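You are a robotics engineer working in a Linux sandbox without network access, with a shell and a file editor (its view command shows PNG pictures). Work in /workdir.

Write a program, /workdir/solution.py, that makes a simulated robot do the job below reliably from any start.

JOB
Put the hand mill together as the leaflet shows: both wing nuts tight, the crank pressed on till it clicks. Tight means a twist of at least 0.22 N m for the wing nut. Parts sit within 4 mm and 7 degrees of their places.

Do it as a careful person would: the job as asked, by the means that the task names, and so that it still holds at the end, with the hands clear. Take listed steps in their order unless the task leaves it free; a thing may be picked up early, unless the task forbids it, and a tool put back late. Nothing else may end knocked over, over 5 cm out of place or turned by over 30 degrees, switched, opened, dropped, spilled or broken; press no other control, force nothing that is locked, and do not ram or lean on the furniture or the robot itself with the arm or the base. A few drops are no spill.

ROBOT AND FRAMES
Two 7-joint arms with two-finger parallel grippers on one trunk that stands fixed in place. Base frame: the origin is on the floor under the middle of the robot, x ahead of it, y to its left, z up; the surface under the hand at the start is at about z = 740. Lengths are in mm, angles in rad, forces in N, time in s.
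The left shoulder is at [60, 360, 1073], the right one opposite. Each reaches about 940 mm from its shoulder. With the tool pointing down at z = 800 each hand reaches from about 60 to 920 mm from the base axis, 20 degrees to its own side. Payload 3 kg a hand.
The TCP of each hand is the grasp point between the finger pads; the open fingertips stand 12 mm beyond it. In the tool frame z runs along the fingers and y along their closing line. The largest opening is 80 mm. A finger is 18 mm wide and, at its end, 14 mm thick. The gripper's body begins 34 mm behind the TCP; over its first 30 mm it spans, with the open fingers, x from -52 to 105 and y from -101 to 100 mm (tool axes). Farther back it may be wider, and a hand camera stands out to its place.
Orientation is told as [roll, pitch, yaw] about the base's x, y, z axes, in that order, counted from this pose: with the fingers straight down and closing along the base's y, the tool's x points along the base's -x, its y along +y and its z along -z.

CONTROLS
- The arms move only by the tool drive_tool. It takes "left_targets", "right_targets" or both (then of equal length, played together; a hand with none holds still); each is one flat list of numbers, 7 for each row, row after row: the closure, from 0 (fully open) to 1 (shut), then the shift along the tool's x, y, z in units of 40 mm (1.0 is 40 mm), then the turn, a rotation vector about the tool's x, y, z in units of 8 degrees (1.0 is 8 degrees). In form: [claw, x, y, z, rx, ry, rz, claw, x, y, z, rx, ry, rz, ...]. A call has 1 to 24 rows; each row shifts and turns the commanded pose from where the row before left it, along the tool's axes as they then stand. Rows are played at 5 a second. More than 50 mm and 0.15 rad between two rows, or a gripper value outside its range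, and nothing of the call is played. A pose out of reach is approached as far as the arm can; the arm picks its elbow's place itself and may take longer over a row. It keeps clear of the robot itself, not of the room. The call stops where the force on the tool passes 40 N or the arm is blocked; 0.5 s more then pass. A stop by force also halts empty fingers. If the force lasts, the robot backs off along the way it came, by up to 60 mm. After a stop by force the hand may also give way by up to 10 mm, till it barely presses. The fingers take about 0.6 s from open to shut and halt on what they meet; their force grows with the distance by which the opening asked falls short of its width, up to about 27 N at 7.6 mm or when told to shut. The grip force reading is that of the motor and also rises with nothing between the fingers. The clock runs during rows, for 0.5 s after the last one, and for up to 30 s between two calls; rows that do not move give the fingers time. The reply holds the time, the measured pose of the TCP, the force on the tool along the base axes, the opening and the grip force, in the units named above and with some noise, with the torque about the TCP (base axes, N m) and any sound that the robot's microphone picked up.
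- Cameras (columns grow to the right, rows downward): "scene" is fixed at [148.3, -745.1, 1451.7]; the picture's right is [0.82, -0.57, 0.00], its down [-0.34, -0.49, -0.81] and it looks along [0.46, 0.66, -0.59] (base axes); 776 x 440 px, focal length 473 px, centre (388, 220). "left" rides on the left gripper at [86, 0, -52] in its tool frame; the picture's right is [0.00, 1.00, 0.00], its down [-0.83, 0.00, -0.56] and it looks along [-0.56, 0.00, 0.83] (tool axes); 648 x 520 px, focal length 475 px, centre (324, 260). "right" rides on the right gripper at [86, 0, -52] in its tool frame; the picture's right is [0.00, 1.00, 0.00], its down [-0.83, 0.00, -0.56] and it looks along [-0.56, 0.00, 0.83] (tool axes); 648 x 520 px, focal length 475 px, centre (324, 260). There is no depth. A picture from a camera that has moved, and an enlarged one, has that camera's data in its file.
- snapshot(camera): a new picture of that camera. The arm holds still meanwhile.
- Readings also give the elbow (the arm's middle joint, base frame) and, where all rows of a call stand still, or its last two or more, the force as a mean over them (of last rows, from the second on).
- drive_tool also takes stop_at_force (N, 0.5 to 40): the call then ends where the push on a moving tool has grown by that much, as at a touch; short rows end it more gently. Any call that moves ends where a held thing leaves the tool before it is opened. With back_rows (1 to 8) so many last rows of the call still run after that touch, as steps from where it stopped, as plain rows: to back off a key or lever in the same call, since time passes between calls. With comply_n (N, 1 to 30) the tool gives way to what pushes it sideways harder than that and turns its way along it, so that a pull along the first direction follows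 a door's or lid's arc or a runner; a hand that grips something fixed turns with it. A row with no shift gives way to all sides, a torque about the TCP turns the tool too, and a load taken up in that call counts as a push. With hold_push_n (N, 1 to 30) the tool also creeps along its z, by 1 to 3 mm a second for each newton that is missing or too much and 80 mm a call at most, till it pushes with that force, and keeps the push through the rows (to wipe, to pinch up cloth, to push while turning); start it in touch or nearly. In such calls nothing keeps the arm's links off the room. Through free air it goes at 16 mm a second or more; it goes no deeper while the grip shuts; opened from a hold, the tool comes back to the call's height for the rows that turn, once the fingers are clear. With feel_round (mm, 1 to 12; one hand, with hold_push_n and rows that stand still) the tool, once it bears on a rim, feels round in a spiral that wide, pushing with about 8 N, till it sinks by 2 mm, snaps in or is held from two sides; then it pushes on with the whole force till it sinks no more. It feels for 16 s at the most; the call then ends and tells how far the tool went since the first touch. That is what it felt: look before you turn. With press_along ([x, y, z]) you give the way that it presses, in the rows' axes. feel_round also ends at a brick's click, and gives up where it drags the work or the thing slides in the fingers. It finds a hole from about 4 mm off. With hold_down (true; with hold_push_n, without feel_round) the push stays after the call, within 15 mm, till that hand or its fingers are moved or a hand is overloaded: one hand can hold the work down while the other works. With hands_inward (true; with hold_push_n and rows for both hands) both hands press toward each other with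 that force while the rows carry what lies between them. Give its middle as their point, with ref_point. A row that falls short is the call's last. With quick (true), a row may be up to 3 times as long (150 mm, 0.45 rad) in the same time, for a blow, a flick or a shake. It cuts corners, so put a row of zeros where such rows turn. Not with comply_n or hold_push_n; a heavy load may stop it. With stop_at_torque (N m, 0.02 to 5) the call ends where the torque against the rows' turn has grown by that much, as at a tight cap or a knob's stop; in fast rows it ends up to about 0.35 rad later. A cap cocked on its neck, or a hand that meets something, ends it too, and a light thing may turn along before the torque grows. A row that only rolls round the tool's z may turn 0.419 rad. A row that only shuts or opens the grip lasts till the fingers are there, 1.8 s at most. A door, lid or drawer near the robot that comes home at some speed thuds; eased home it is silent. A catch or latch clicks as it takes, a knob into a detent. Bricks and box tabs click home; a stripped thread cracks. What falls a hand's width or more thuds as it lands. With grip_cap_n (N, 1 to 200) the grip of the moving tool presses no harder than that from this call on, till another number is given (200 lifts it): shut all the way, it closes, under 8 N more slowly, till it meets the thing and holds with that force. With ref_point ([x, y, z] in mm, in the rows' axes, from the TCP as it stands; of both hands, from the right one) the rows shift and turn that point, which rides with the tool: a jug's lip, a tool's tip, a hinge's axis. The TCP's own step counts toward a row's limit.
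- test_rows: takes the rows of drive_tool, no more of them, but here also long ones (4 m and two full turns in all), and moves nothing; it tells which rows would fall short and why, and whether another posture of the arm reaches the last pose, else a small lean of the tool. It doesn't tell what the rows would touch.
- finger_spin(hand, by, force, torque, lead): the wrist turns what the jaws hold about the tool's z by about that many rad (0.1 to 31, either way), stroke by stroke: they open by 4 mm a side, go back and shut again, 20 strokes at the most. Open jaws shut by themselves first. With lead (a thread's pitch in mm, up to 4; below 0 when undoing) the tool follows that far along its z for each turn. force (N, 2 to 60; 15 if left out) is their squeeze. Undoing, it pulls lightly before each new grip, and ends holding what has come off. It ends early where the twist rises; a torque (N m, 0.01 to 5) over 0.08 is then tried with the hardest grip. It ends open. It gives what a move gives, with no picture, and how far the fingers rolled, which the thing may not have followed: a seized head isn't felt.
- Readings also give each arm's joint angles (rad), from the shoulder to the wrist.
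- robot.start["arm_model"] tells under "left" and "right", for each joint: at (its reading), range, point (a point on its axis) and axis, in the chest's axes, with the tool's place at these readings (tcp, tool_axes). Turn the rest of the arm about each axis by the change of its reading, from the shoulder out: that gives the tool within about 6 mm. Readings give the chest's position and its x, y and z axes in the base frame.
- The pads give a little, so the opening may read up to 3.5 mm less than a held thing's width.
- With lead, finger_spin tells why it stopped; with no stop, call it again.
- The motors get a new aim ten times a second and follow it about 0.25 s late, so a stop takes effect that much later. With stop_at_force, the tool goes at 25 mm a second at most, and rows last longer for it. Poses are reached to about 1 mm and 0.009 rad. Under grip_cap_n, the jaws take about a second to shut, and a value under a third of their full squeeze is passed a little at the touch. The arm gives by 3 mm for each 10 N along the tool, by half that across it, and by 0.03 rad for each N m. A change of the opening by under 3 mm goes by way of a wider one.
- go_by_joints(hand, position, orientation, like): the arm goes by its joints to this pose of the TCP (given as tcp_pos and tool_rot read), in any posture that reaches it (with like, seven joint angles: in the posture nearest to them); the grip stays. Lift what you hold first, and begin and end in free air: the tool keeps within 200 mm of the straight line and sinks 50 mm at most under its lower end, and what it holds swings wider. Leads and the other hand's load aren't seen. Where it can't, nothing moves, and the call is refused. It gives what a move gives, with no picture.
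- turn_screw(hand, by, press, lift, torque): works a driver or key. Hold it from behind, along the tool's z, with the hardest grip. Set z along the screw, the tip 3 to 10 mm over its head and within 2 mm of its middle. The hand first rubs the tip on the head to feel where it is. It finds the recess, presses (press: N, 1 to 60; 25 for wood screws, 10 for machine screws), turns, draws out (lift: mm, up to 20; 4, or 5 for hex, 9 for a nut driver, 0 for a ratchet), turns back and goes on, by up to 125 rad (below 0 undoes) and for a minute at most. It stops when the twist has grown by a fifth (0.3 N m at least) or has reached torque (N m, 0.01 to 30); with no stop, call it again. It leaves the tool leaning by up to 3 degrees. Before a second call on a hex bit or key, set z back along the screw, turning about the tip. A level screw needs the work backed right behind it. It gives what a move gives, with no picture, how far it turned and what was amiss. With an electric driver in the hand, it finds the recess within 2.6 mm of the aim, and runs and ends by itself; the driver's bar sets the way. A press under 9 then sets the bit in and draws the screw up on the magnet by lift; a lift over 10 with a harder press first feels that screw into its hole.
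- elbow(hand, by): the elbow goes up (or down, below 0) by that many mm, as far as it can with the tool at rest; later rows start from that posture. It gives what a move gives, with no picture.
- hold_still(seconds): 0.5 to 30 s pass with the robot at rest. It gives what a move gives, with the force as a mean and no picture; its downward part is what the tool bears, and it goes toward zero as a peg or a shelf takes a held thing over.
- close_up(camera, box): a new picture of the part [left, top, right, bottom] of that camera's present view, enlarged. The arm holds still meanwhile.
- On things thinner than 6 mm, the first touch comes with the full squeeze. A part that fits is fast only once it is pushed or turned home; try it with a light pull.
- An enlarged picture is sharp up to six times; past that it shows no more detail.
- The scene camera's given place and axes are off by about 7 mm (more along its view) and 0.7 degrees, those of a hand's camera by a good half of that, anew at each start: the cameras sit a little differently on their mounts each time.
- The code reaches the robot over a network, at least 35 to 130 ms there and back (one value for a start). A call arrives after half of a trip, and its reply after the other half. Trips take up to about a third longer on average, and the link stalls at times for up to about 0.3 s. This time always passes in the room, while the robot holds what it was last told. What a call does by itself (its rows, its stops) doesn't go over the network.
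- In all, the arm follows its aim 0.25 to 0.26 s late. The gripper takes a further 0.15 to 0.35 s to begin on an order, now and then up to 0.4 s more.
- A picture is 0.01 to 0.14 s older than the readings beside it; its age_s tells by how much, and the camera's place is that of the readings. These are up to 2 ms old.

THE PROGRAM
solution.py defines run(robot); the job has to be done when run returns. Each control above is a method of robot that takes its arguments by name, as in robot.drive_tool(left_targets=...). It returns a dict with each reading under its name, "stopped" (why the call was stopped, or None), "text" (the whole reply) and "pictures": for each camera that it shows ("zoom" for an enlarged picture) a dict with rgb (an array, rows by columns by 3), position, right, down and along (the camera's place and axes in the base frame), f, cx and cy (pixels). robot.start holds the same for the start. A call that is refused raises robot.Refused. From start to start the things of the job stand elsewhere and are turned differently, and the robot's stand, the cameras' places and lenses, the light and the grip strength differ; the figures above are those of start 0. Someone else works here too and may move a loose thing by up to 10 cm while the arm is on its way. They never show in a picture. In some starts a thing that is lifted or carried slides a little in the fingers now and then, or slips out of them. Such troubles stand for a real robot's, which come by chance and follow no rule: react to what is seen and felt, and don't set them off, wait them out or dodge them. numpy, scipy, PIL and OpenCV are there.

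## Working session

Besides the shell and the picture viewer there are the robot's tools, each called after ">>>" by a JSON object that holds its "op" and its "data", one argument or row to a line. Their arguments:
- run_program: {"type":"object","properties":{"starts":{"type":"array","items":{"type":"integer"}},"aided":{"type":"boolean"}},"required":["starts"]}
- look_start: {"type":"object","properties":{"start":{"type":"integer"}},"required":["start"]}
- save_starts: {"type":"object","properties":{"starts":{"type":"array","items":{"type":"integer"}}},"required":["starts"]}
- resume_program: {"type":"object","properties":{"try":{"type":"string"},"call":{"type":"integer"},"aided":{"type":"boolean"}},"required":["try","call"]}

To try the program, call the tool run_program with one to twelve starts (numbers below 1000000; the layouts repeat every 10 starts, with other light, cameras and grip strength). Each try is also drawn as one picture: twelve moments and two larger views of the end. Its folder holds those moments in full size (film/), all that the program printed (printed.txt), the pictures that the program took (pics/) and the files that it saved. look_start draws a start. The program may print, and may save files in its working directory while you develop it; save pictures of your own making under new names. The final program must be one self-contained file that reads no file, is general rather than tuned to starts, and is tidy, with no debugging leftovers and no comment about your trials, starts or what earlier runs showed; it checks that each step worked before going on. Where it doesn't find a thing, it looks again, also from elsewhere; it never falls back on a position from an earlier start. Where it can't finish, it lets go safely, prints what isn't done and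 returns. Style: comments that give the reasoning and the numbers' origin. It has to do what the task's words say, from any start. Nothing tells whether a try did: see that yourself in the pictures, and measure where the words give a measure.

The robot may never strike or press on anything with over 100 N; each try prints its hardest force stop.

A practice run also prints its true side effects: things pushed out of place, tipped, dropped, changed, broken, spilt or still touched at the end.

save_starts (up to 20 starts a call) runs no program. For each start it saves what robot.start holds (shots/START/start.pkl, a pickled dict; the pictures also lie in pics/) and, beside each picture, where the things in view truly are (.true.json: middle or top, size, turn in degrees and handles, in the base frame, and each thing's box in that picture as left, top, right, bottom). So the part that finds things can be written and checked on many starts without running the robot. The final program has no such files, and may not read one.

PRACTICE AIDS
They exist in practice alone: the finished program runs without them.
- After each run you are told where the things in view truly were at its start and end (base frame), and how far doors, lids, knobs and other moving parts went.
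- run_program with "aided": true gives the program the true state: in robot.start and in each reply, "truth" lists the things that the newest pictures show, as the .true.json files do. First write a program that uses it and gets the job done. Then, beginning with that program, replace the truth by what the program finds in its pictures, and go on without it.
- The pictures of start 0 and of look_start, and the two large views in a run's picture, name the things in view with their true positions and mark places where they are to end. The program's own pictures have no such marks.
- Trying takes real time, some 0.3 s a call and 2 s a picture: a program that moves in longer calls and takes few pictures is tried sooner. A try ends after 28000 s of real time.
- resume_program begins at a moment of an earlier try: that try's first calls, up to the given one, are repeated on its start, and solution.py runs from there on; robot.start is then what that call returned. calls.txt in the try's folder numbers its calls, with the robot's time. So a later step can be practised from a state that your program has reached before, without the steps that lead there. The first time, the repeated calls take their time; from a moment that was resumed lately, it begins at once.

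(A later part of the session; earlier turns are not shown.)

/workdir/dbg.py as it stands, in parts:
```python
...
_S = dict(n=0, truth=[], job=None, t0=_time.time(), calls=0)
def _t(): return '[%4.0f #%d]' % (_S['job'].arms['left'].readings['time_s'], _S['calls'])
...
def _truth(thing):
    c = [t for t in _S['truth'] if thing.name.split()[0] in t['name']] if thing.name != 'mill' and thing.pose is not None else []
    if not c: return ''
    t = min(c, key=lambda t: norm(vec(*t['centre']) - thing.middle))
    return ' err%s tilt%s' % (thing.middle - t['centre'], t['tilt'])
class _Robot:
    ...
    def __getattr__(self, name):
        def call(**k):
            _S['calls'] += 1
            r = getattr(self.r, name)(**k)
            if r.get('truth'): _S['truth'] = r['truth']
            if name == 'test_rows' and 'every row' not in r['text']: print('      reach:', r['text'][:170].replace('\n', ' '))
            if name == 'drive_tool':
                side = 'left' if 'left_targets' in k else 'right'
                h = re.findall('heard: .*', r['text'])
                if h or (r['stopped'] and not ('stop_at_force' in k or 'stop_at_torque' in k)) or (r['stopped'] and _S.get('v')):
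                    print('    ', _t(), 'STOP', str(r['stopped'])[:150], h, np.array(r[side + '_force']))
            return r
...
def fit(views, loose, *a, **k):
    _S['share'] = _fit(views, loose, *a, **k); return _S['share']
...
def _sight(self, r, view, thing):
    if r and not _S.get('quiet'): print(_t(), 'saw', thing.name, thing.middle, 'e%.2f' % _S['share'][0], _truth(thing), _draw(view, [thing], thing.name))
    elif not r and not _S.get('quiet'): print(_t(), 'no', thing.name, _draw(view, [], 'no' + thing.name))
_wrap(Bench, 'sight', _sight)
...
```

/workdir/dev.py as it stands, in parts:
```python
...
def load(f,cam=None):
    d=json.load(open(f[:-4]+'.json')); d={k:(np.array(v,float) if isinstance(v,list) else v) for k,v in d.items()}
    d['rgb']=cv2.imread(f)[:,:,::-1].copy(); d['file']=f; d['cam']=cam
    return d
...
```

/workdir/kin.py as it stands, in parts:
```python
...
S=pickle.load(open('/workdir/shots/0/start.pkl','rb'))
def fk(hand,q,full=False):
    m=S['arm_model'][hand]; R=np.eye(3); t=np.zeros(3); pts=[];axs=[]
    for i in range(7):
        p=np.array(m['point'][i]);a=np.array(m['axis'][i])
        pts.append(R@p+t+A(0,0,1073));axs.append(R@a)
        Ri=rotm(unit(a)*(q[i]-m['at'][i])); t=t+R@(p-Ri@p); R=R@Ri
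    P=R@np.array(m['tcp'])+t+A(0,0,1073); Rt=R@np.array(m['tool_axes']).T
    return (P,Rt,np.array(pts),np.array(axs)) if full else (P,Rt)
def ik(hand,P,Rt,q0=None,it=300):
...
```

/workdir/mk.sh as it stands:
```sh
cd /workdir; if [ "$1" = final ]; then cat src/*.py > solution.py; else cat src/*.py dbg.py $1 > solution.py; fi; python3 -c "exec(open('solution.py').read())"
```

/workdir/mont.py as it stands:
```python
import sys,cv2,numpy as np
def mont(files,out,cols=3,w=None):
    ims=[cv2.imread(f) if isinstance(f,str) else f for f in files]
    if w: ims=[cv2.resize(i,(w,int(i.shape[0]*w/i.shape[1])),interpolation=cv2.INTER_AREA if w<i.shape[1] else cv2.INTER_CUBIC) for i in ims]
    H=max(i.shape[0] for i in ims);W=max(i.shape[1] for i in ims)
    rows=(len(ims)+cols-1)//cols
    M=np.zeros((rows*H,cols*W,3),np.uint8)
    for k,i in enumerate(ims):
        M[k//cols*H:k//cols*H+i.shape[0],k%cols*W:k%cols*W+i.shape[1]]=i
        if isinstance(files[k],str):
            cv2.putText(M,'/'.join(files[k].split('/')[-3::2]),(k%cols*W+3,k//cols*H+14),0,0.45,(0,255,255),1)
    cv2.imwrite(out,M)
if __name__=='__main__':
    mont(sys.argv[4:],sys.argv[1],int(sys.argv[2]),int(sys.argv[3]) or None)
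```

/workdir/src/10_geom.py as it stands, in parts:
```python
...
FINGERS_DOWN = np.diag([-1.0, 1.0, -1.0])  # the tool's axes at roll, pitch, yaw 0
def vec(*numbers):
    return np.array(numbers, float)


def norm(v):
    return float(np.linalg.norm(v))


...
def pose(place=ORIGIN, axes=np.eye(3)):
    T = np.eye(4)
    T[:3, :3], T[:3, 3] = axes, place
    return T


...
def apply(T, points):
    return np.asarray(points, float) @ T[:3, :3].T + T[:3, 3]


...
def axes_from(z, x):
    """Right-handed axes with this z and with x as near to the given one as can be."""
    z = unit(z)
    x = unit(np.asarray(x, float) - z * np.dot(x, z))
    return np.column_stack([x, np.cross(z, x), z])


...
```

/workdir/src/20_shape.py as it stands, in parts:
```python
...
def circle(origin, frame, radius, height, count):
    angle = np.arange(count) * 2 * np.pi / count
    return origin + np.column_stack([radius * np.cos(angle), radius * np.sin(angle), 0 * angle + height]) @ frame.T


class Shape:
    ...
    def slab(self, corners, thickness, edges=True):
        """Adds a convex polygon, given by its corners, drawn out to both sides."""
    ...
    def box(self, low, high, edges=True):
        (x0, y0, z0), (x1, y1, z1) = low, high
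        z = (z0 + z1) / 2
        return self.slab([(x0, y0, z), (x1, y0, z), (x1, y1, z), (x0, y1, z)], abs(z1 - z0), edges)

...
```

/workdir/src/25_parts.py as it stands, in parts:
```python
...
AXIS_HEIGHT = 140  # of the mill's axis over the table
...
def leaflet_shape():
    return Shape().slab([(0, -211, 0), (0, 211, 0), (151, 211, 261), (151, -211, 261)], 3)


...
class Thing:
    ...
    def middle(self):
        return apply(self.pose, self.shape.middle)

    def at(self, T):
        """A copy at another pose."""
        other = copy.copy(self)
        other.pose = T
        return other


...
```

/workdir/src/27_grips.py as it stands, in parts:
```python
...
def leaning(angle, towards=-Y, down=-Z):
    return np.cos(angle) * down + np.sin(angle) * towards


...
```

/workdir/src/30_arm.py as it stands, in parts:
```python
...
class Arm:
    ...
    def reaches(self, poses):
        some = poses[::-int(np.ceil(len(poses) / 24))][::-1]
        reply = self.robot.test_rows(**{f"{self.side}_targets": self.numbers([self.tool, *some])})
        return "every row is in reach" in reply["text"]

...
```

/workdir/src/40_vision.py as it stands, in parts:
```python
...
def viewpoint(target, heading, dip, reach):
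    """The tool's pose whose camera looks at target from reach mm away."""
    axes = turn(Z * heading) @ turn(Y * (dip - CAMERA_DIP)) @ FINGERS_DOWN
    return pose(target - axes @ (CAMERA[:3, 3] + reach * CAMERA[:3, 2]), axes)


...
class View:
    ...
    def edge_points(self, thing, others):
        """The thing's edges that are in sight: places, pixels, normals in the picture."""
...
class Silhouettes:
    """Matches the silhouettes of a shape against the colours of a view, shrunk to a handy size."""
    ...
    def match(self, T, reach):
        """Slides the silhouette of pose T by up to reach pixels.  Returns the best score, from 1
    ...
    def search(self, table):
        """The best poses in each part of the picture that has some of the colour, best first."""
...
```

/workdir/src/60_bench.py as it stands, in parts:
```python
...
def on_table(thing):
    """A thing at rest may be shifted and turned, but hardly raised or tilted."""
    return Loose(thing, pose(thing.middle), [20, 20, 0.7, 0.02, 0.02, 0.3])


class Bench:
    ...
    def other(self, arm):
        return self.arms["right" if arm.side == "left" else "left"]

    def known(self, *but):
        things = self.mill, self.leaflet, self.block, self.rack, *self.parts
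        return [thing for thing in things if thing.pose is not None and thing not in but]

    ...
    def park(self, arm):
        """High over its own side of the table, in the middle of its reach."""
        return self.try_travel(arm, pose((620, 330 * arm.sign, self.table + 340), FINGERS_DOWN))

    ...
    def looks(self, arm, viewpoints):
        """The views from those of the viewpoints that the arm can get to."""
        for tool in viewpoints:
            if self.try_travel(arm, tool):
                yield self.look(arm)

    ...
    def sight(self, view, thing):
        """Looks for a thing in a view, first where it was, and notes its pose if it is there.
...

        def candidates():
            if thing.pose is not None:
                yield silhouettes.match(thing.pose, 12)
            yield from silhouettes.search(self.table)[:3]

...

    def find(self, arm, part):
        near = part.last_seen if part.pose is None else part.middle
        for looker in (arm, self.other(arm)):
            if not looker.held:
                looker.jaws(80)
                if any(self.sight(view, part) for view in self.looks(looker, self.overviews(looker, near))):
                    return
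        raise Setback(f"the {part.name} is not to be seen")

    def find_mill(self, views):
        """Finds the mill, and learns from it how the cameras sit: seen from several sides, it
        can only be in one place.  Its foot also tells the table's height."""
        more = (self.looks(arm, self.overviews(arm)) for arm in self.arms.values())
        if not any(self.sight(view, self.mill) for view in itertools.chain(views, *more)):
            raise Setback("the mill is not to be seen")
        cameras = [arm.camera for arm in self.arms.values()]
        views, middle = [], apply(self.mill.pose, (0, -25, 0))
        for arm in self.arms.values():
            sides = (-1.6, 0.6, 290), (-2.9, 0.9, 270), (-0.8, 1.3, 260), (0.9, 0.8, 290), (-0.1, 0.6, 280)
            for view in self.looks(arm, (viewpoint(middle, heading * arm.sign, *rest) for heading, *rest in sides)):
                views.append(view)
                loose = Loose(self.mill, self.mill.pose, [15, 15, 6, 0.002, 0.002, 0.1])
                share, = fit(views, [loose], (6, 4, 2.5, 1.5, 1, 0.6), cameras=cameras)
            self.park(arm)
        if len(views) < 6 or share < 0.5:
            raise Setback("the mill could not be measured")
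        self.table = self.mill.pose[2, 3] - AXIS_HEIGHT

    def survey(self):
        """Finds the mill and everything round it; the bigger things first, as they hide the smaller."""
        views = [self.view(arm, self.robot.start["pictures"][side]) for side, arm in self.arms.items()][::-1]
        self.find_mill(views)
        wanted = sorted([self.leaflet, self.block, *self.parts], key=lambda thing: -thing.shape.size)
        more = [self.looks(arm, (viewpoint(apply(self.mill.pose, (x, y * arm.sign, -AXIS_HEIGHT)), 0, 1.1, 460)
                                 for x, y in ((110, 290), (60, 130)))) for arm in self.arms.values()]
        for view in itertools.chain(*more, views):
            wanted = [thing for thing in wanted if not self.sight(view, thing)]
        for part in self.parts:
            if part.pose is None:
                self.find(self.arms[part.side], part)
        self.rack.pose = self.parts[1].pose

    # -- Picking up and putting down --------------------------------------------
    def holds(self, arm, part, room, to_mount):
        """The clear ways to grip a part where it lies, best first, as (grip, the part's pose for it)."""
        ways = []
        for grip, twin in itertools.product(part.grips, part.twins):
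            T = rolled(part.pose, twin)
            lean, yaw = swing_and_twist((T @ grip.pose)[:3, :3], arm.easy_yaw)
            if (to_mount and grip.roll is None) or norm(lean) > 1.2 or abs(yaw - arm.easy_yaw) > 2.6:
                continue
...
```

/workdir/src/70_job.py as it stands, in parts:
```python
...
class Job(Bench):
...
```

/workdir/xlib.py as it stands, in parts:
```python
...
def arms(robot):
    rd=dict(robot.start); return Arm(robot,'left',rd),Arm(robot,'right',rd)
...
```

View /workdir/v/a.png

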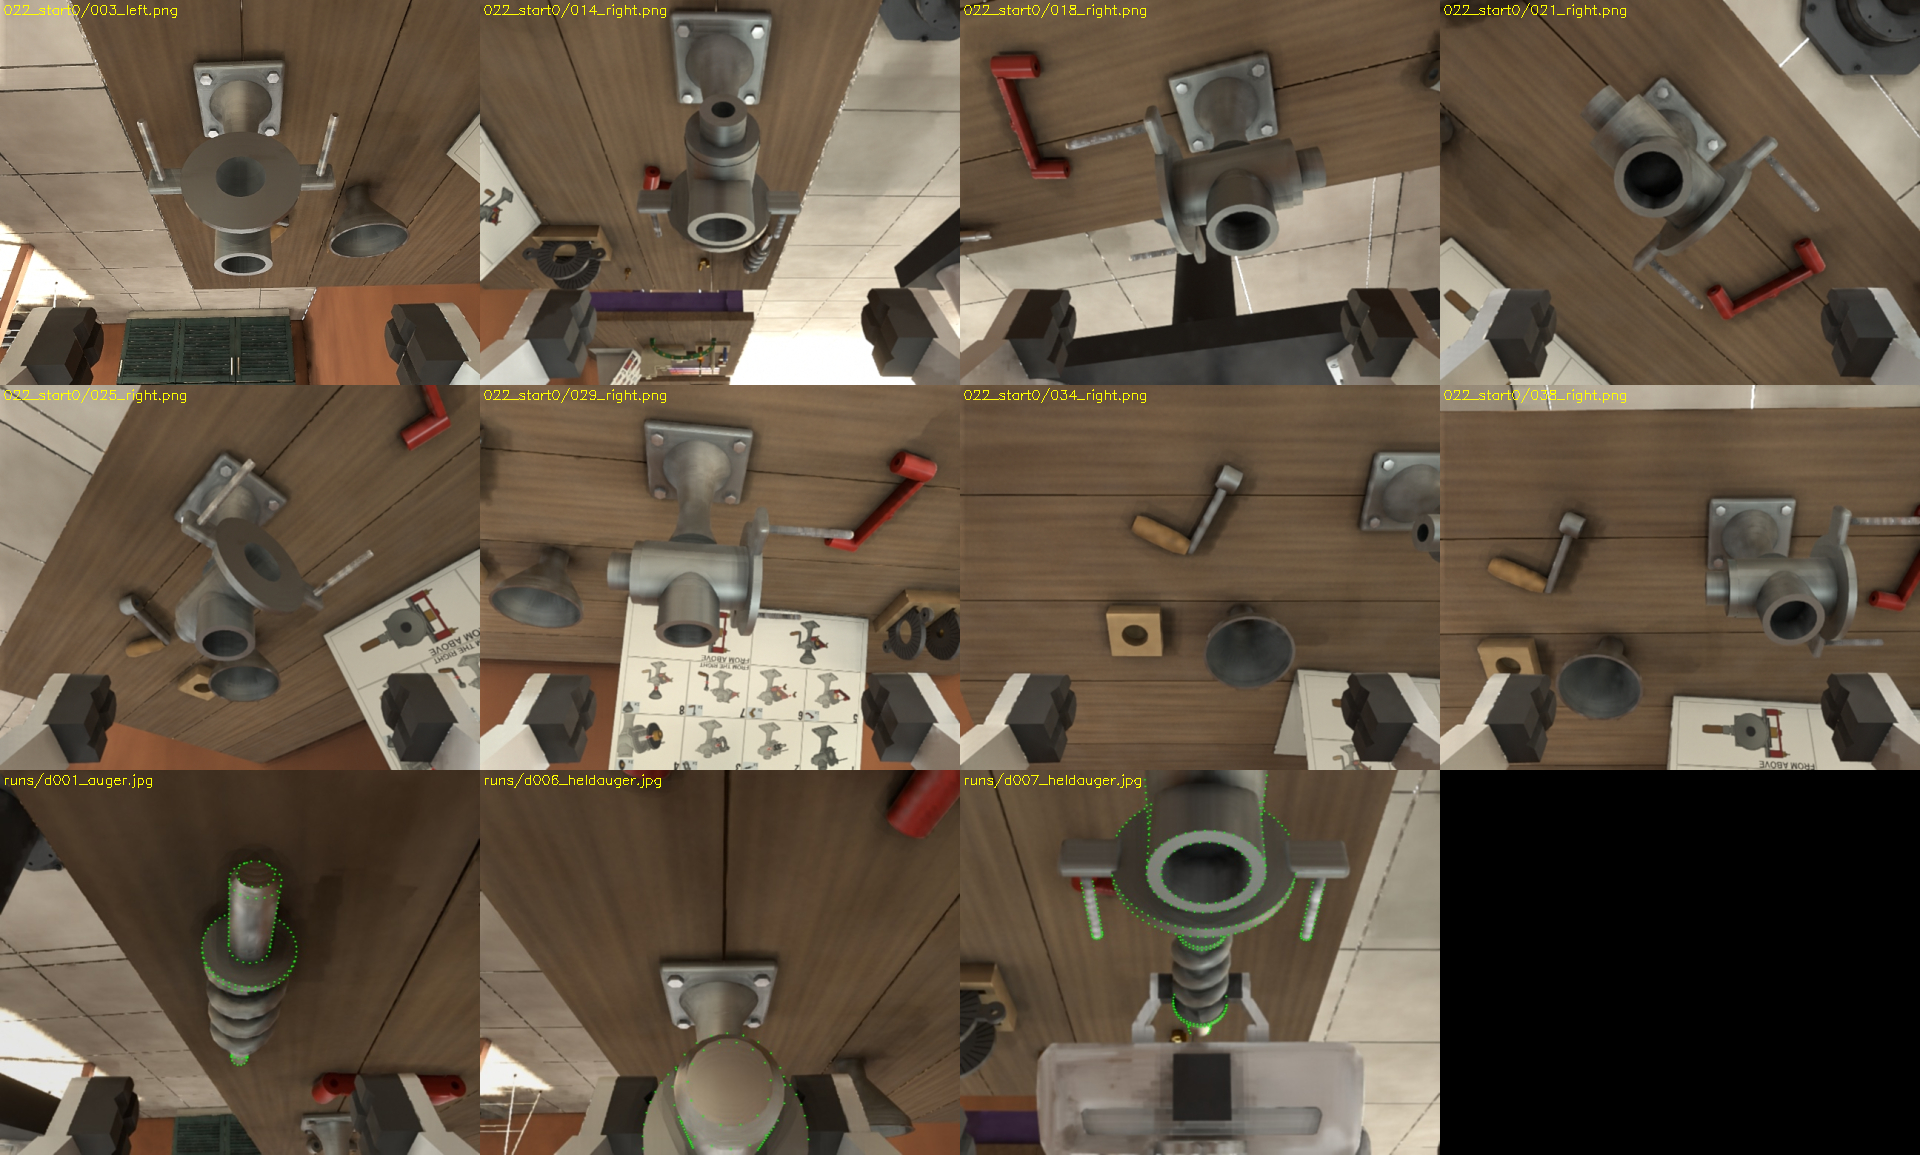

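```bash
cd /workdir; python3 - <<'E'
s=open('src/25_parts.py').read()
s=s.replace('''    return Shape().slab([(0, -211, 0), (0, 211, 0), (151, 211, 261), (151, -211, 261)], 3)''','''    shape = Shape().slab([(0, -211, 0), (0, 211, 0), (151, 211, 261), (151, -211, 261)], 3)
    return shape.box((0, -211, 0), (170, 211, 2), edges=False)''')
open('src/25_parts.py','w').write(s)
s=open('src/60_bench.py').read()
s=s.replace("pose((620, 330 * arm.sign, self.table + 340), FINGERS_DOWN)","pose((560, 520 * arm.sign, self.table + 340), FINGERS_DOWN)")
s=s.replace('''        for arm in self.arms.values():
            sides =''','''        for arm in self.arms.values():
            self.park(self.other(arm))
            sides =''').replace('''cameras=cameras)
            self.park(arm)
''','''cameras=cameras)
''')
a=s.index("        wanted = sorted(");b=s.index("        for part in self.parts:\n            if part.pose is None:")
s=s[:a]+'''        for arm, first_view in zip(reversed(self.arms.values()), views):
            wanted = [self.leaflet, self.block] if arm.side == "right" else []
            wanted = sorted([*wanted, *(part for part in self.parts if part.side == arm.side)],
                            key=lambda thing: -thing.shape.size)
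            spots = [apply(self.mill.pose, (x, y * arm.sign, -AXIS_HEIGHT)) for x, y in ((140, 200), (90, 350), (20, 150))]
            for view in self.looks(arm, [viewpoint(spot, 0, 1.05, 480) for spot in spots]):
                wanted = [thing for thing in wanted if not self.sight(view, thing)]
                if not wanted:
                    break
            self.park(arm)
'''+s[b:]
s=s.replace("for arm, first_view in zip(reversed(self.arms.values()), views):","for arm in reversed(self.arms.values()):")
open('src/60_bench.py','w').write(s)
E
cat > off.py <<'E'
import pickle,json,time,sys,glob
for f in sorted(glob.glob('/workdir/src/*.py')): exec(open(f).read())
from mont import mont
np.set_printoptions(precision=1,suppress=True,linewidth=170)
class Fake:
    Refused=Exception
    def __init__(s,n): s.start=pickle.load(open(f'/workdir/shots/{n}/start.pkl','rb'))
    def test_rows(s,**k): return {'text':'every row is in reach'}
def draw(view,things):
    im=np.clip(np.exp(view.log)-10,0,255).astype(np.uint8)[:,:,::-1].copy()
    for t in things:
        for u,v in view.edge_points(t,[o for o in things if o is not t])[1]: cv2.circle(im,(int(u*16),int(v*16)),10,(0,255,0),-1,cv2.LINE_AA,4)
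    return im
E
cat > t1.py <<'E'
exec(open('off.py').read())
T=[];F=[]
for s in map(int,sys.argv[1:]):
    j=Job(Fake(s))
    for side in ('right','left'):
        v=j.view(j.arms[side],j.robot.start['pictures'][side]); truth=json.load(open(f'shots/{s}/pics/000_{side}.true.json'))['things']
        if side=='right': j.sight(v,j.mill); j.sight(v,j.leaflet)
        for p in j.parts[:5]+j.parts[6:]:
            others=j.known(); S=Silhouettes(v,p,others,740); seen=set()
            for sc,P in S.search(740)[:5]:
                f=p.at(P); e=fit([v],[on_table(f)],(4,2.5,1.5,1,.6),others)[0]; sc2=S.match(f.pose,1)[0]
                d=min([norm(vec(*x['centre'][:2])-f.middle[:2]) for x in truth if p.name.split()[0] in x['name']]+[999])
                k=tuple((f.middle/25).round())
                if k in seen: continue
                seen.add(k); (T if d<18 else F).append((round(sc2+e,2),round(sc,2),round(sc2,2),round(e,2),p.name[:6],s,side[0],int(d)))
print('true',len(T),sorted(T)[:14]); print('false',len(F),sorted(F)[::-1][:16]); print(np.percentile([t[0] for t in T],[10,50,90]))
E
python3 t1.py 0 1 2 3 4 5 6 7 8 9 > v/o1 & python3 t1.py 10 11 12 13 14 15 16 17 18 19 > v/o2; wait; cat v/o1 v/o2
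```

```text
true 106 [(0.85, 0.36, 0.36, 0.49, 'bridge', 6, 'r', 17), (0.91, 0.6, 0.62, 0.29, 'auger', 9, 'l', 15), (0.95, 0.48, 0.49, 0.46, 'bridge', 7, 'l', 5), (0.97, 0.41, 0.42, 0.55, 'bridge', 1, 'l', 15), (1.01, 0.48, 0.49, 0.53, 'eared ', 0, 'r', 5), (1.08, 0.32, 0.32, 0.77, 'bridge', 6, 'l', 7), (1.12, 0.48, 0.57, 0.56, 'bridge', 0, 'r', 9), (1.16, 0.47, 0.47, 0.69, 'wing n', 1, 'r', 7), (1.18, 0.54, 0.62, 0.56, 'bridge', 7, 'r', 9), (1.18, 0.73, 0.74, 0.44, 'auger', 6, 'l', 16), (1.19, 0.73, 0.73, 0.46, 'auger', 4, 'l', 16), (1.19, 0.74, 0.74, 0.45, 'auger', 8, 'l', 11), (1.2, 0.72, 0.72, 0.48, 'auger', 5, 'l', 16), (1.21, 0.68, 0.67, 0.54, 'auger', 7, 'l', 12)]
false 244 [(1.35, 0.55, 0.52, 0.83, 'eared ', 7, 'l', 63), (1.32, 0.58, 0.49, 0.82, 'eared ', 3, 'l', 64), (1.29, 0.5, 0.48, 0.81, 'eared ', 2, 'l', 57), (1.24, 0.6, 0.6, 0.64, 'eared ', 8, 'l', 63), (1.21, 0.55, 0.56, 0.66, 'eared ', 1, 'l', 64), (1.21, 0.45, 0.45, 0.75, 'eared ', 9, 'r', 503), (1.19, 0.52, 0.53, 0.65, 'eared ', 9, 'l', 66), (1.11, 0.46, 0.45, 0.66, 'eared ', 8, 'r', 513), (1.1, 0.48, 0.42, 0.68, 'eared ', 1, 'r', 645), (1.08, 0.49, 0.5, 0.58, 'bridge', 7, 'r', 29), (1.05, 0.65, 0.6, 0.44, 'auger', 6, 'l', 404), (1.05, 0.54, 0.53, 0.51, 'bridge', 5, 'l', 28), (1.04, 0.43, 0.42, 0.61, 'eared ', 5, 'r', 242), (1.03, 0.62, 0.56, 0.47, 'wing n', 3, 'l', 146), (1.03, 0.47, 0.5, 0.54, 'bridge', 1, 'l', 18), (1.03, 0.46, 0.47, 0.56, 'crank', 4, 'r', 69)]
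[1.2 1.4 1.6]
true 110 [(0.86, 0.4, 0.38, 0.48, 'wing n', 19, 'r', 6), (0.91, 0.46, 0.47, 0.44, 'bridge', 17, 'l', 8), (0.96, 0.45, 0.48, 0.48, 'bridge', 10, 'l', 3), (1.01, 0.28, 0.2, 0.8, 'bridge', 19, 'r', 4), (1.03, 0.48, 0.46, 0.57, 'eared ', 10, 'r', 6), (1.03, 0.54, 0.52, 0.51, 'bridge', 19, 'l', 13), (1.06, 0.25, 0.22, 0.84, 'bridge', 17, 'r', 7), (1.06, 0.47, 0.51, 0.55, 'bridge', 14, 'r', 11), (1.12, 0.34, 0.33, 0.79, 'bridge', 18, 'r', 1), (1.14, 0.54, 0.44, 0.69, 'hubbed', 11, 'l', 3), (1.15, 0.44, 0.42, 0.73, 'crank', 15, 'r', 7), (1.16, 0.55, 0.55, 0.61, 'eared ', 16, 'r', 8), (1.18, 0.41, 0.42, 0.76, 'bridge', 11, 'r', 1), (1.22, 0.65, 0.58, 0.64, 'eared ', 18, 'l', 6)]
false 248 [(1.38, 0.5, 0.56, 0.82, 'eared ', 14, 'l', 62), (1.35, 0.49, 0.53, 0.81, 'eared ', 19, 'l', 67), (1.32, 0.53, 0.59, 0.73, 'eared ', 18, 'l', 63), (1.29, 0.51, 0.58, 0.71, 'eared ', 10, 'l', 23), (1.26, 0.53, 0.53, 0.73, 'eared ', 10, 'l', 270), (1.26, 0.52, 0.59, 0.66, 'eared ', 10, 'l', 81), (1.23, 0.55, 0.55, 0.68, 'eared ', 16, 'l', 69), (1.18, 0.51, 0.61, 0.57, 'eared ', 12, 'l', 75), (1.15, 0.46, 0.43, 0.72, 'eared ', 12, 'r', 460), (1.14, 0.74, 0.71, 0.43, 'auger', 19, 'l', 18), (1.12, 0.43, 0.43, 0.69, 'hubbed', 14, 'l', 70), (1.09, 0.52, 0.53, 0.56, 'hubbed', 16, 'l', 67), (1.09, 0.43, 0.43, 0.66, 'hubbed', 11, 'l', 63), (1.05, 0.56, 0.54, 0.51, 'wing n', 15, 'l', 135), (1.04, 0.52, 0.51, 0.53, 'crank', 19, 'r', 70), (1.04, 0.5, 0.5, 0.54, 'bridge', 16, 'l', 25)]
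[1.2 1.4 1.6]
```

```bash
cd /workdir; python3 - <<'E'
s=open('src/60_bench.py').read()
a=s.index("        def candidates():");b=s.index("    def find(self")
s=s[:a]+'''        def rated(score, T):
            found = thing.at(T)
            if score > 0.25:
                score += fit([view], [on_table(found)], (4, 2.5, 1.5, 1, 0.6), others)[0]
            return score, found.pose

        best = (0, None) if thing.pose is None else rated(*silhouettes.match(thing.pose, 15))
        if best[0] < 1.3:
            best = max([best, *(rated(*match) for match in silhouettes.search(self.table)[:4])], key=first)
        self.score = best[0]
        if best[0] > 1.15:
            thing.pose = best[1]
        return best[0] > 1.15

'''+s[b:]
a=s.index("        views = [self.view(arm, self.robot.start");b=s.index("    # -- Picking up and putting down")
s=s[:a]+'''        self.find_mill([self.view(arm, self.robot.start["pictures"][side]) for side, arm in self.arms.items()][::-1])
        auger, eared, hubbed, bridge, *nuts, crank, hopper = self.parts
        for side, wanted in (("right", [self.leaflet, hopper, crank, self.block]),
                             ("left", [hubbed, eared, auger, bridge, *nuts])):
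            arm = self.arms[side]
            spots = [apply(self.mill.pose, (x, y * arm.sign, -AXIS_HEIGHT))
                     for x, y in ((130, 260), (40, 150), (60, 400))]
            for view in self.looks(arm, [viewpoint(spot, 0, 1.05, 490) for spot in spots]):
                wanted = [thing for thing in wanted if not self.sight(view, thing)]
                if not wanted:
                    break
            for part in self.parts:
                if part in wanted:
                    self.find(arm, part)
            self.park(arm)
        self.rack.pose = eared.pose

'''+s[b:]
s=s.replace("the bigger things first, as they hide the smaller.","the unmistakable things first, as they hide the others.")
open('src/60_bench.py','w').write(s)
s=open('dbg.py').read()
s=s.replace("'e%.2f' % _S['share'][0], _truth(thing), _draw","'s%.2f' % self.score, _truth(thing), _draw").replace("print(_t(), 'no', thing.name,","print(_t(), 'no', thing.name, 's%.2f' % self.score,")
s=s.replace("r['text'][:170]","re.sub(r'row [\\d, ]+\\(', '(', r['text'])[:110]")
open('dbg.py','w').write(s)
E
sh mk.sh
```

```text
(no output)
```

>>> {"op": "run_program", "data": {
  "starts": [0],
  "aided": true
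}}

```text
start 0: the program ran to its end; ended at 119 s after 173 calls; force stops 0; side effects: none; picture: runs/023_start0/film.png
truly, at the start (base frame, mm): mill auger middle [566.0, 243.0, 758.0], turned -13.0 degrees; eared grinding plate middle [910.0, 178.0, 787.0], turned 0.0 degrees; hubbed grinding plate middle [910.0, 253.0, 786.0], turned 121.0 degrees; mill bridge middle [684.0, 26.0, 750.0], turned 73.0 degrees; mill hopper middle [820.0, -364.0, 782.0], turned 80.0 degrees; wing nut middle [842.0, 361.0, 751.0], turned -107.0 degrees; wing nut middle [671.0, 304.0, 751.0], turned -131.0 degrees; mill crank middle [660.0, -440.0, 752.0], turned 153.0 degrees
truly, at the end (base frame, mm): mill auger middle [650.0, -179.0, 879.0], turned 179.0 degrees; eared grinding plate middle [910.0, 178.0, 787.0], turned 0.0 degrees; hubbed grinding plate middle [910.0, 253.0, 786.0], turned 121.0 degrees; mill bridge middle [684.0, 26.0, 750.0], turned 73.0 degrees; mill hopper middle [820.0, -364.0, 782.0], turned 80.0 degrees; wing nut middle [842.0, 361.0, 751.0], turned -107.0 degrees; wing nut middle [671.0, 304.0, 751.0], turned -131.0 degrees; mill crank middle [660.0, -440.0, 752.0], turned 153.0 degrees; leaflet middle [1027.0, -74.0, 873.0], turned -95.0 degrees
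short by 8.0 mm and 0.07 rad; no clear posture reach
      reach: left hand would fall short: (row 6: the arm is stretched; short by 8.0 mm and 0.07 rad; no clear posture reach
      reach: left hand would fall short: (row 7: the arm is stretched; short by 9.0 mm and 0.07 rad; no clear posture reach
      reach: left hand would fall short: (row 4: the arm is stretched; short by 9.0 mm and 0.052 rad; no clear posture reac
      reach: left hand would fall short: (row 4: the arm is stretched; short by 8.0 mm and 0.052 rad; no clear posture reac
      reach: left hand would fall short: (row 5: the arm is stretched; short by 10.0 mm and 0.035 rad; no clear posture rea
[ 114 #161] pick eared plate False 35.1 
Trying again: the eared plate lies where it cannot be gripped.
      reach: left hand would fall short: (row 5: the arm is stretched; short by 8.0 mm and 0.07 rad; no clear posture reach
      reach: left hand would fall short: (row 6: the arm is stretched; short by 8.0 mm and 0.07 rad; no clear posture reach
      reach: left hand would fall short: (row 7: the arm is stretched; short by 9.0 mm and 0.07 rad; no clear posture reach
      reach: left hand would fall short: (row 4: the arm is stretched; short by 9.0 mm and 0.052 rad; no clear posture reac
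      reach: left hand would fall short: (row 4: the arm is stretched; short by 8.0 mm and 0.052 rad; no clear posture reac
      reach: left hand would fall short: (row 5: the arm is stretched; short by 10.0 mm and 0.035 rad; no clear posture rea
[ 114 #167] pick eared plate False 35.1 
      reach: left hand would fall short: (row 5: the arm is stretched; short by 8.0 mm and 0.07 rad; no clear posture reach
      reach: left hand would fall short: (row 6: the arm is stretched; short by 8.0 mm and 0.07 rad; no clear posture reach
      reach: left hand would fall short: (row 7: the arm is stretched; short by 9.0 mm and 0.07 rad; no clear posture reach
      reach: left hand would fall short: (row 4: the arm is stretched; short by 9.0 mm and 0.052 rad; no clear posture reac
      reach: left hand would fall short: (row 4: the arm is stretched; short by 8.0 mm and 0.052 rad; no clear posture reac
      reach: left hand would fall short: (row 5: the arm is stretched; short by 10.0 mm and 0.035 rad; no clear posture rea
[ 114 #173] pick eared plate False 35.1 
Stopped: the eared plate lies where it cannot be gripped.
Not done: ['eared plate', 'hubbed plate', 'bridge', 'wing nut', 'wing nut', 'crank', 'hopper']
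```

```bash
cd /workdir; grep -v "reach: " runs/023_start0/printed.txt | cut -c1-300 | head -20; grep "reach: " runs/023_start0/printed.txt | head -8; R=runs/023_start0; ls $R/pics/*.png | tr '\n' ' '
```

```text
[  37 #34] mill [ 649.9 -129.7  879.4] [-0.   1.8  3.1] e0.82 [array([-0.7, -0.9,  5. , -9.3,  2.5,  8.3]), array([-2.8,  2.9, -2.1,  0.3,  1. ,  0.8])]
[  54 #50] survey block [ 841 -509  750]; rack [911 211 751]; auger [566 242 757]; eared plate [910 178 787]; hubbed plate [909 252 786]; bridge [683  25 749]; wing nut [842 359 750]; wing nut [671 303 750]; crank [ 660 -440  752]; hopper [ 819 -363  782]
[  59 #54] saw auger [566.5 243.1 757.4] s1.65  err[ 0.5  0.1 -0.6] tilt90 1
[  73 #68] pick auger True 36.0 1
[  82 #75]  held auger e0.76 slide [-0.8  0.9 -0.3] [ 5.4 -3.  -2.6] rel [ -1.7 148.8  -1.8] [ 6.5 -2.  -3.9]  err[ 0.3  1.1 -0.8] tilt90 [2, 3]
[  87 #82]  held auger e0.78 slide [-0.1  1.2 -0.4] [ 5.7 -2.8 -1. ] rel [  0.4 142.3  -0.2] [ 1.8  1.9 -2.7]  err[ 0.2  0.6 -0.6] tilt90 [4, 5]
[  98 #89] on auger [31.7  0.5  3.2]
[ 109 #97] pushed auger [0. 0. 0.]
[ 109 #97] == DONE auger real 119
[ 114 #101] saw eared plate [951.4 178.2 788.3] s1.41  err[41.4  0.2  1.3] tilt90 6
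[ 114 #107] pick eared plate False 35.1 
[ 114 #113] pick eared plate False 35.1 
Trying again: the eared plate lies where it cannot be gripped.
[ 114 #119] pick eared plate False 35.1 
[ 114 #125] pick eared plate False 35.1 
Trying again: the eared plate lies where it cannot be gripped.
[ 114 #131] pick eared plate False 35.1 
[ 114 #137] pick eared plate False 35.1 
Trying again: the eared plate lies where it cannot be gripped.
[ 114 #143] pick eared plate False 35.1 
      reach: left hand would fall short: (row 10: the arm is stretched; short by 8.0 mm and 0.07 rad; no clear posture reac
      reach: left hand would fall short: (row 11: the arm is stretched; short by 8.0 mm and 0.07 rad; no clear posture reac
      reach: left hand would fall short: (row 11: the arm is stretched; short by 8.0 mm and 0.07 rad; no clear posture reac
      reach: left hand would fall short: (row 9: the arm is stretched; short by 9.0 mm and 0.07 rad; no clear posture reach
      reach: left hand would fall short: (row 10: the arm is stretched; short by 11.0 mm and 0.07 rad; no clear posture rea
      reach: left hand would fall short: (row 10: the arm is stretched; short by 10.0 mm and 0.07 rad; no clear posture rea
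      reach: left hand would fall short: (row 23: the arm is stretched; short by 8.0 mm and 0.087 rad; no clear posture rea
      reach: left hand would fall short: (row 13: the arm is stretched; short by 20.0 mm and 0.192 rad; no clear posture re
runs/023_start0/pics/000_left.png runs/023_start0/pics/000_right.png runs/023_start0/pics/000_scene.png runs/023_start0/pics/006_left.png runs/023_start0/pics/018_left.png runs/023_start0/pics/025_right.png runs/023_start0/pics/028_right.png runs/023_start0/pics/032_right.png runs/023_start0/pics/035_right.png runs/023_start0/pics/039_right.png runs/023_start0/pics/042_right.png runs/023_start0/pics/046_right.png runs/023_start0/pics/049_right.png runs/023_start0/pics/055_left.png runs/023_start0/pics/062_left.png runs/023_start0/pics/086_left.png runs/023_start0/pics/087_zoom.png runs/023_start0/pics/094_left.png runs/023_start0/pics/095_zoom.png runs/023_start0/pics/119_left.png 
```

```bash
cd /workdir; R=runs/023_start0; python3 mont.py v/a.png 3 560 $R/d006* $R/pics/006_left.png $R/pics/018_left.png $R/pics/042_right.png $R/pics/046_right.png $R/pics/055_left.png; cat kin.py | head -40
```

```text
import pickle,numpy as np
from lib0 import *
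S=pickle.load(open('/workdir/shots/0/start.pkl','rb'))
def fk(hand,q,full=False):
    m=S['arm_model'][hand]; R=np.eye(3); t=np.zeros(3); pts=[];axs=[]
    for i in range(7):
        p=np.array(m['point'][i]);a=np.array(m['axis'][i])
        pts.append(R@p+t+A(0,0,1073));axs.append(R@a)
        Ri=rotm(unit(a)*(q[i]-m['at'][i])); t=t+R@(p-Ri@p); R=R@Ri
    P=R@np.array(m['tcp'])+t+A(0,0,1073); Rt=R@np.array(m['tool_axes']).T
    return (P,Rt,np.array(pts),np.array(axs)) if full else (P,Rt)
def ik(hand,P,Rt,q0=None,it=300):
    m=S['arm_model'][hand]; rg=np.array(m['range']); q=np.array(m['at'] if q0 is None else q0,float); mid=rg.mean(1); half=(rg[:,1]-rg[:,0])/2
    for k in range(it):
        p,R,pts,axs=fk(hand,q,True)
        e=np.r_[(P-p)/300,rotv(Rt@R.T)]
        J=np.vstack([np.cross(axs,p-pts).T/300,axs.T])
        Ji=J.T@np.linalg.inv(J@J.T+1e-3*np.eye(6))
        n=np.linalg.norm(e); 
        dq=Ji@(e*min(1,0.2/max(n,1e-9)))+(np.eye(7)-Ji@J)@(-0.1*((q-mid)/half)**3)*(k<it-30)
        q=np.clip(q+dq,rg[:,0],rg[:,1])
    return q,n*300,np.min(np.minimum(q-rg[:,0],rg[:,1]-q))
if __name__=='__main__':
    np.set_printoptions(precision=2,suppress=True,linewidth=150)
    print(fk('left',[0.056,1.119,0.187,0.492,-0.159,1.541,-1.34])[0],[848.9,271.4,1000.2])
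    print(fk('left',[0.054,0.942,0.028,1.115,0.017,1.632,0.073])[0],[707.2,305.9,863.])
    print(fk('right',[-0.316,0.325,0.094,2.065,-0.037,0.756,-1.297])[0],[634.7,-489.6,915.4])
    for P in ([600,-60,910],[720,-60,910],[600,140,910],[720,140,910]):
        for x in ([0,0,1],[1,0,0],[-1,0,0],[0,0,-1]):
            print('nut',P,x,*ik('left',A(*P),frame([0,-1,0],x)))
    for P in ([910,178,820],[960,303,820],[910,453,820],[660,-60,940],[660,140,940]):
        for pit in (0,-0.3,-0.5,-0.7):
            print('plate',P,pit,*ik('left',A(*P),rpy2R([0,pit,0])))
```

View /workdir/v/a.png

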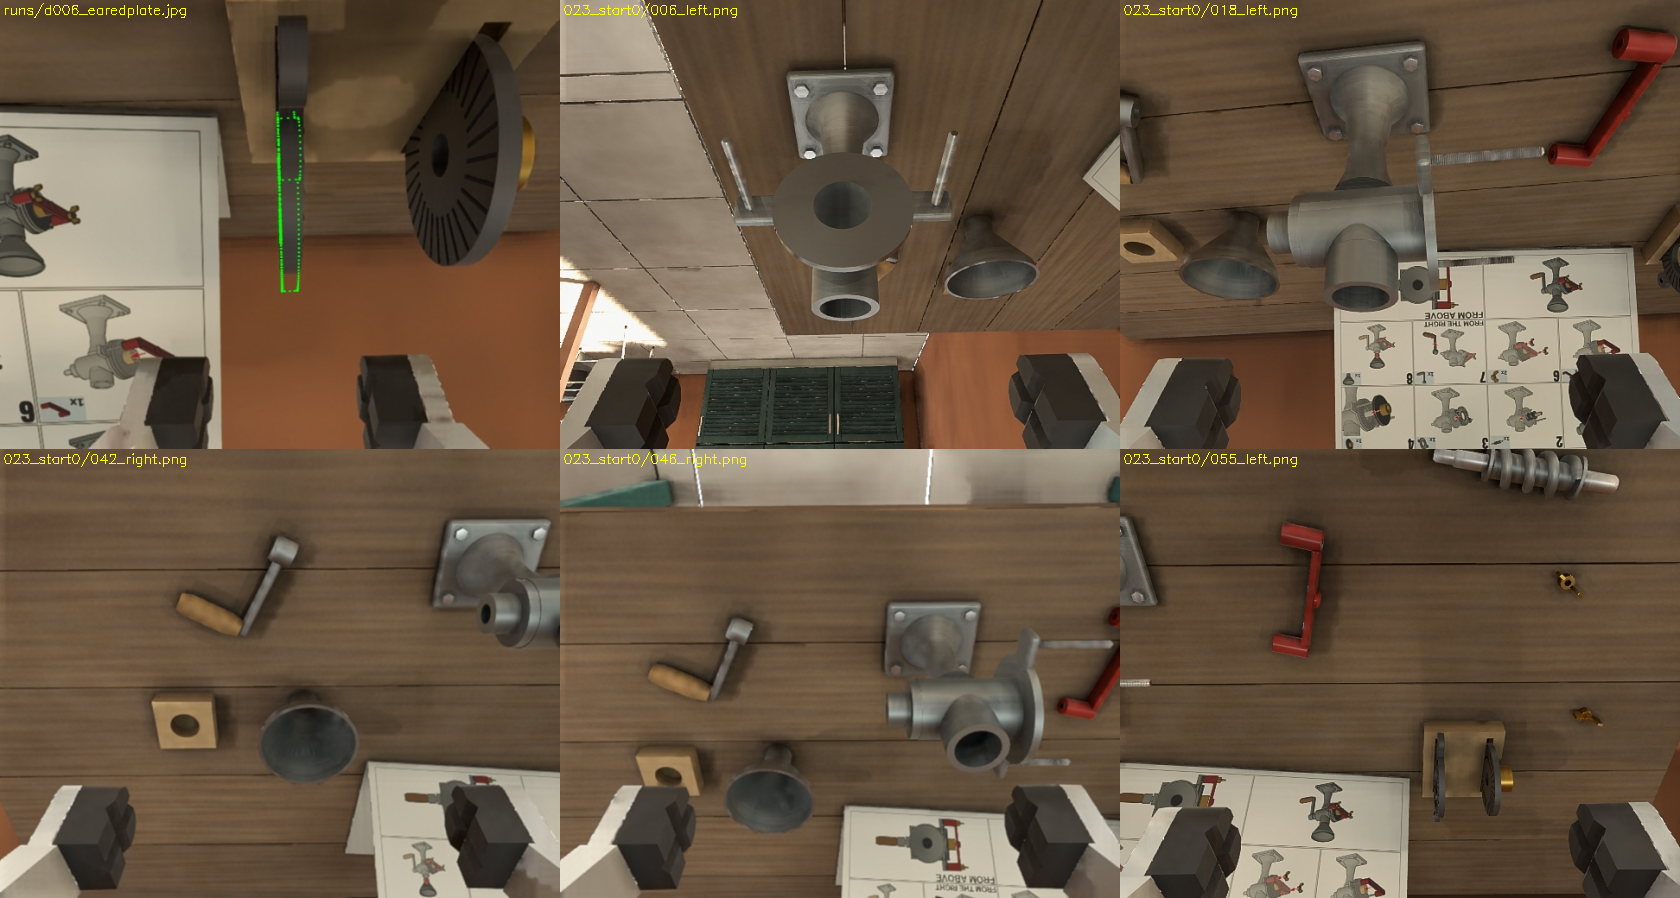

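```bash
cd /workdir; cat > t2.py <<'E'
import kin
exec(open('off.py').read())
m=kin.S['arm_model']['left']
P,R,pts,ax=kin.fk('left',m['at'],True); print(P); print(np.c_[pts,ax*100,np.array(m['range'])*100])
for P in ([950,228,820],[930,228,815],[910,228,800],[900,178,820],[900,378,820],[946,292,826]):
    print(P,[(l,'%.0f'%kin.ik('left',vec(*P),axes_from(leaning(l,X),-X))[1]) for l in (0,.35,.7,.85,1.0,1.15)])
for M in (vec(650,-130,880),vec(700,-80,880),vec(650,70,880)):
  for side,sg in (('left',1),('right',-1)):
    out=[]
    for h,d,r in ((-1.6,.6,290),(-2.9,.9,270),(-2.3,1.0,250),(-.8,1.3,260),(-.8,1.0,250),(.9,.8,290),(.7,.6,270),(-.1,.6,280),(-.3,1.1,230)):
        T=viewpoint(M+vec(0,-25,0),h*sg,d,r); out.append('%.0f'%kin.ik(side,T[:3,3],T[:3,:3],it=150)[1])
    print(M,side,out)
E
python3 t2.py
```

```text
[ 600.   286.  1145.1]
[[  60.   360.  1073.     0.     0.  -100.  -286.2  286.2]
 [  60.   360.  1073.     8.9   99.6    0.  -172.8  172.8]
 [  44.1  361.4 1388.6    5.    -0.4  -99.9 -286.2  286.2]
 [ 125.7  350.3 1392.8   13.5   99.1    0.2   10.5  303.7]
 [ 512.8  297.8 1352.1  -94.2   12.7   31.  -286.2  286.2]
 [ 512.8  297.8 1352.1   13.4   99.1    0.   -57.6  312.4]
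 [ 600.   286.  1245.1   -0.     0.   100.  -364.8  207.7]]
[950, 228, 820] [(0, '262'), (0.35, '40'), (0.7, '0'), (0.85, '0'), (1.0, '0'), (1.15, '0')]
[930, 228, 815] [(0, '232'), (0.35, '14'), (0.7, '0'), (0.85, '0'), (1.0, '0'), (1.15, '0')]
[910, 228, 800] [(0, '115'), (0.35, '0'), (0.7, '0'), (0.85, '0'), (1.0, '0'), (1.15, '0')]
[900, 178, 820] [(0, '71'), (0.35, '0'), (0.7, '0'), (0.85, '0'), (1.0, '0'), (1.15, '0')]
[900, 378, 820] [(0, '108'), (0.35, '0'), (0.7, '0'), (0.85, '0'), (1.0, '0'), (1.15, '0')]
[946, 292, 826] [(0, '131'), (0.35, '150'), (0.7, '0'), (0.85, '0'), (1.0, '0'), (1.15, '0')]
[ 650. -130.  880.] left ['0', '162', '0', '234', '0', '84', '0', '0', '0']
[ 650. -130.  880.] right ['0', '0', '0', '0', '0', '0', '0', '0', '0']
[700. -80. 880.] left ['0', '78', '10', '257', '0', '49', '0', '0', '4']
[700. -80. 880.] right ['0', '0', '0', '0', '0', '0', '0', '0', '0']
[650.  70. 880.] left ['0', '0', '0', '0', '0', '0', '0', '0', '0']
[650.  70. 880.] right ['0', '0', '0', '2', '0', '0', '0', '0', '0']
```

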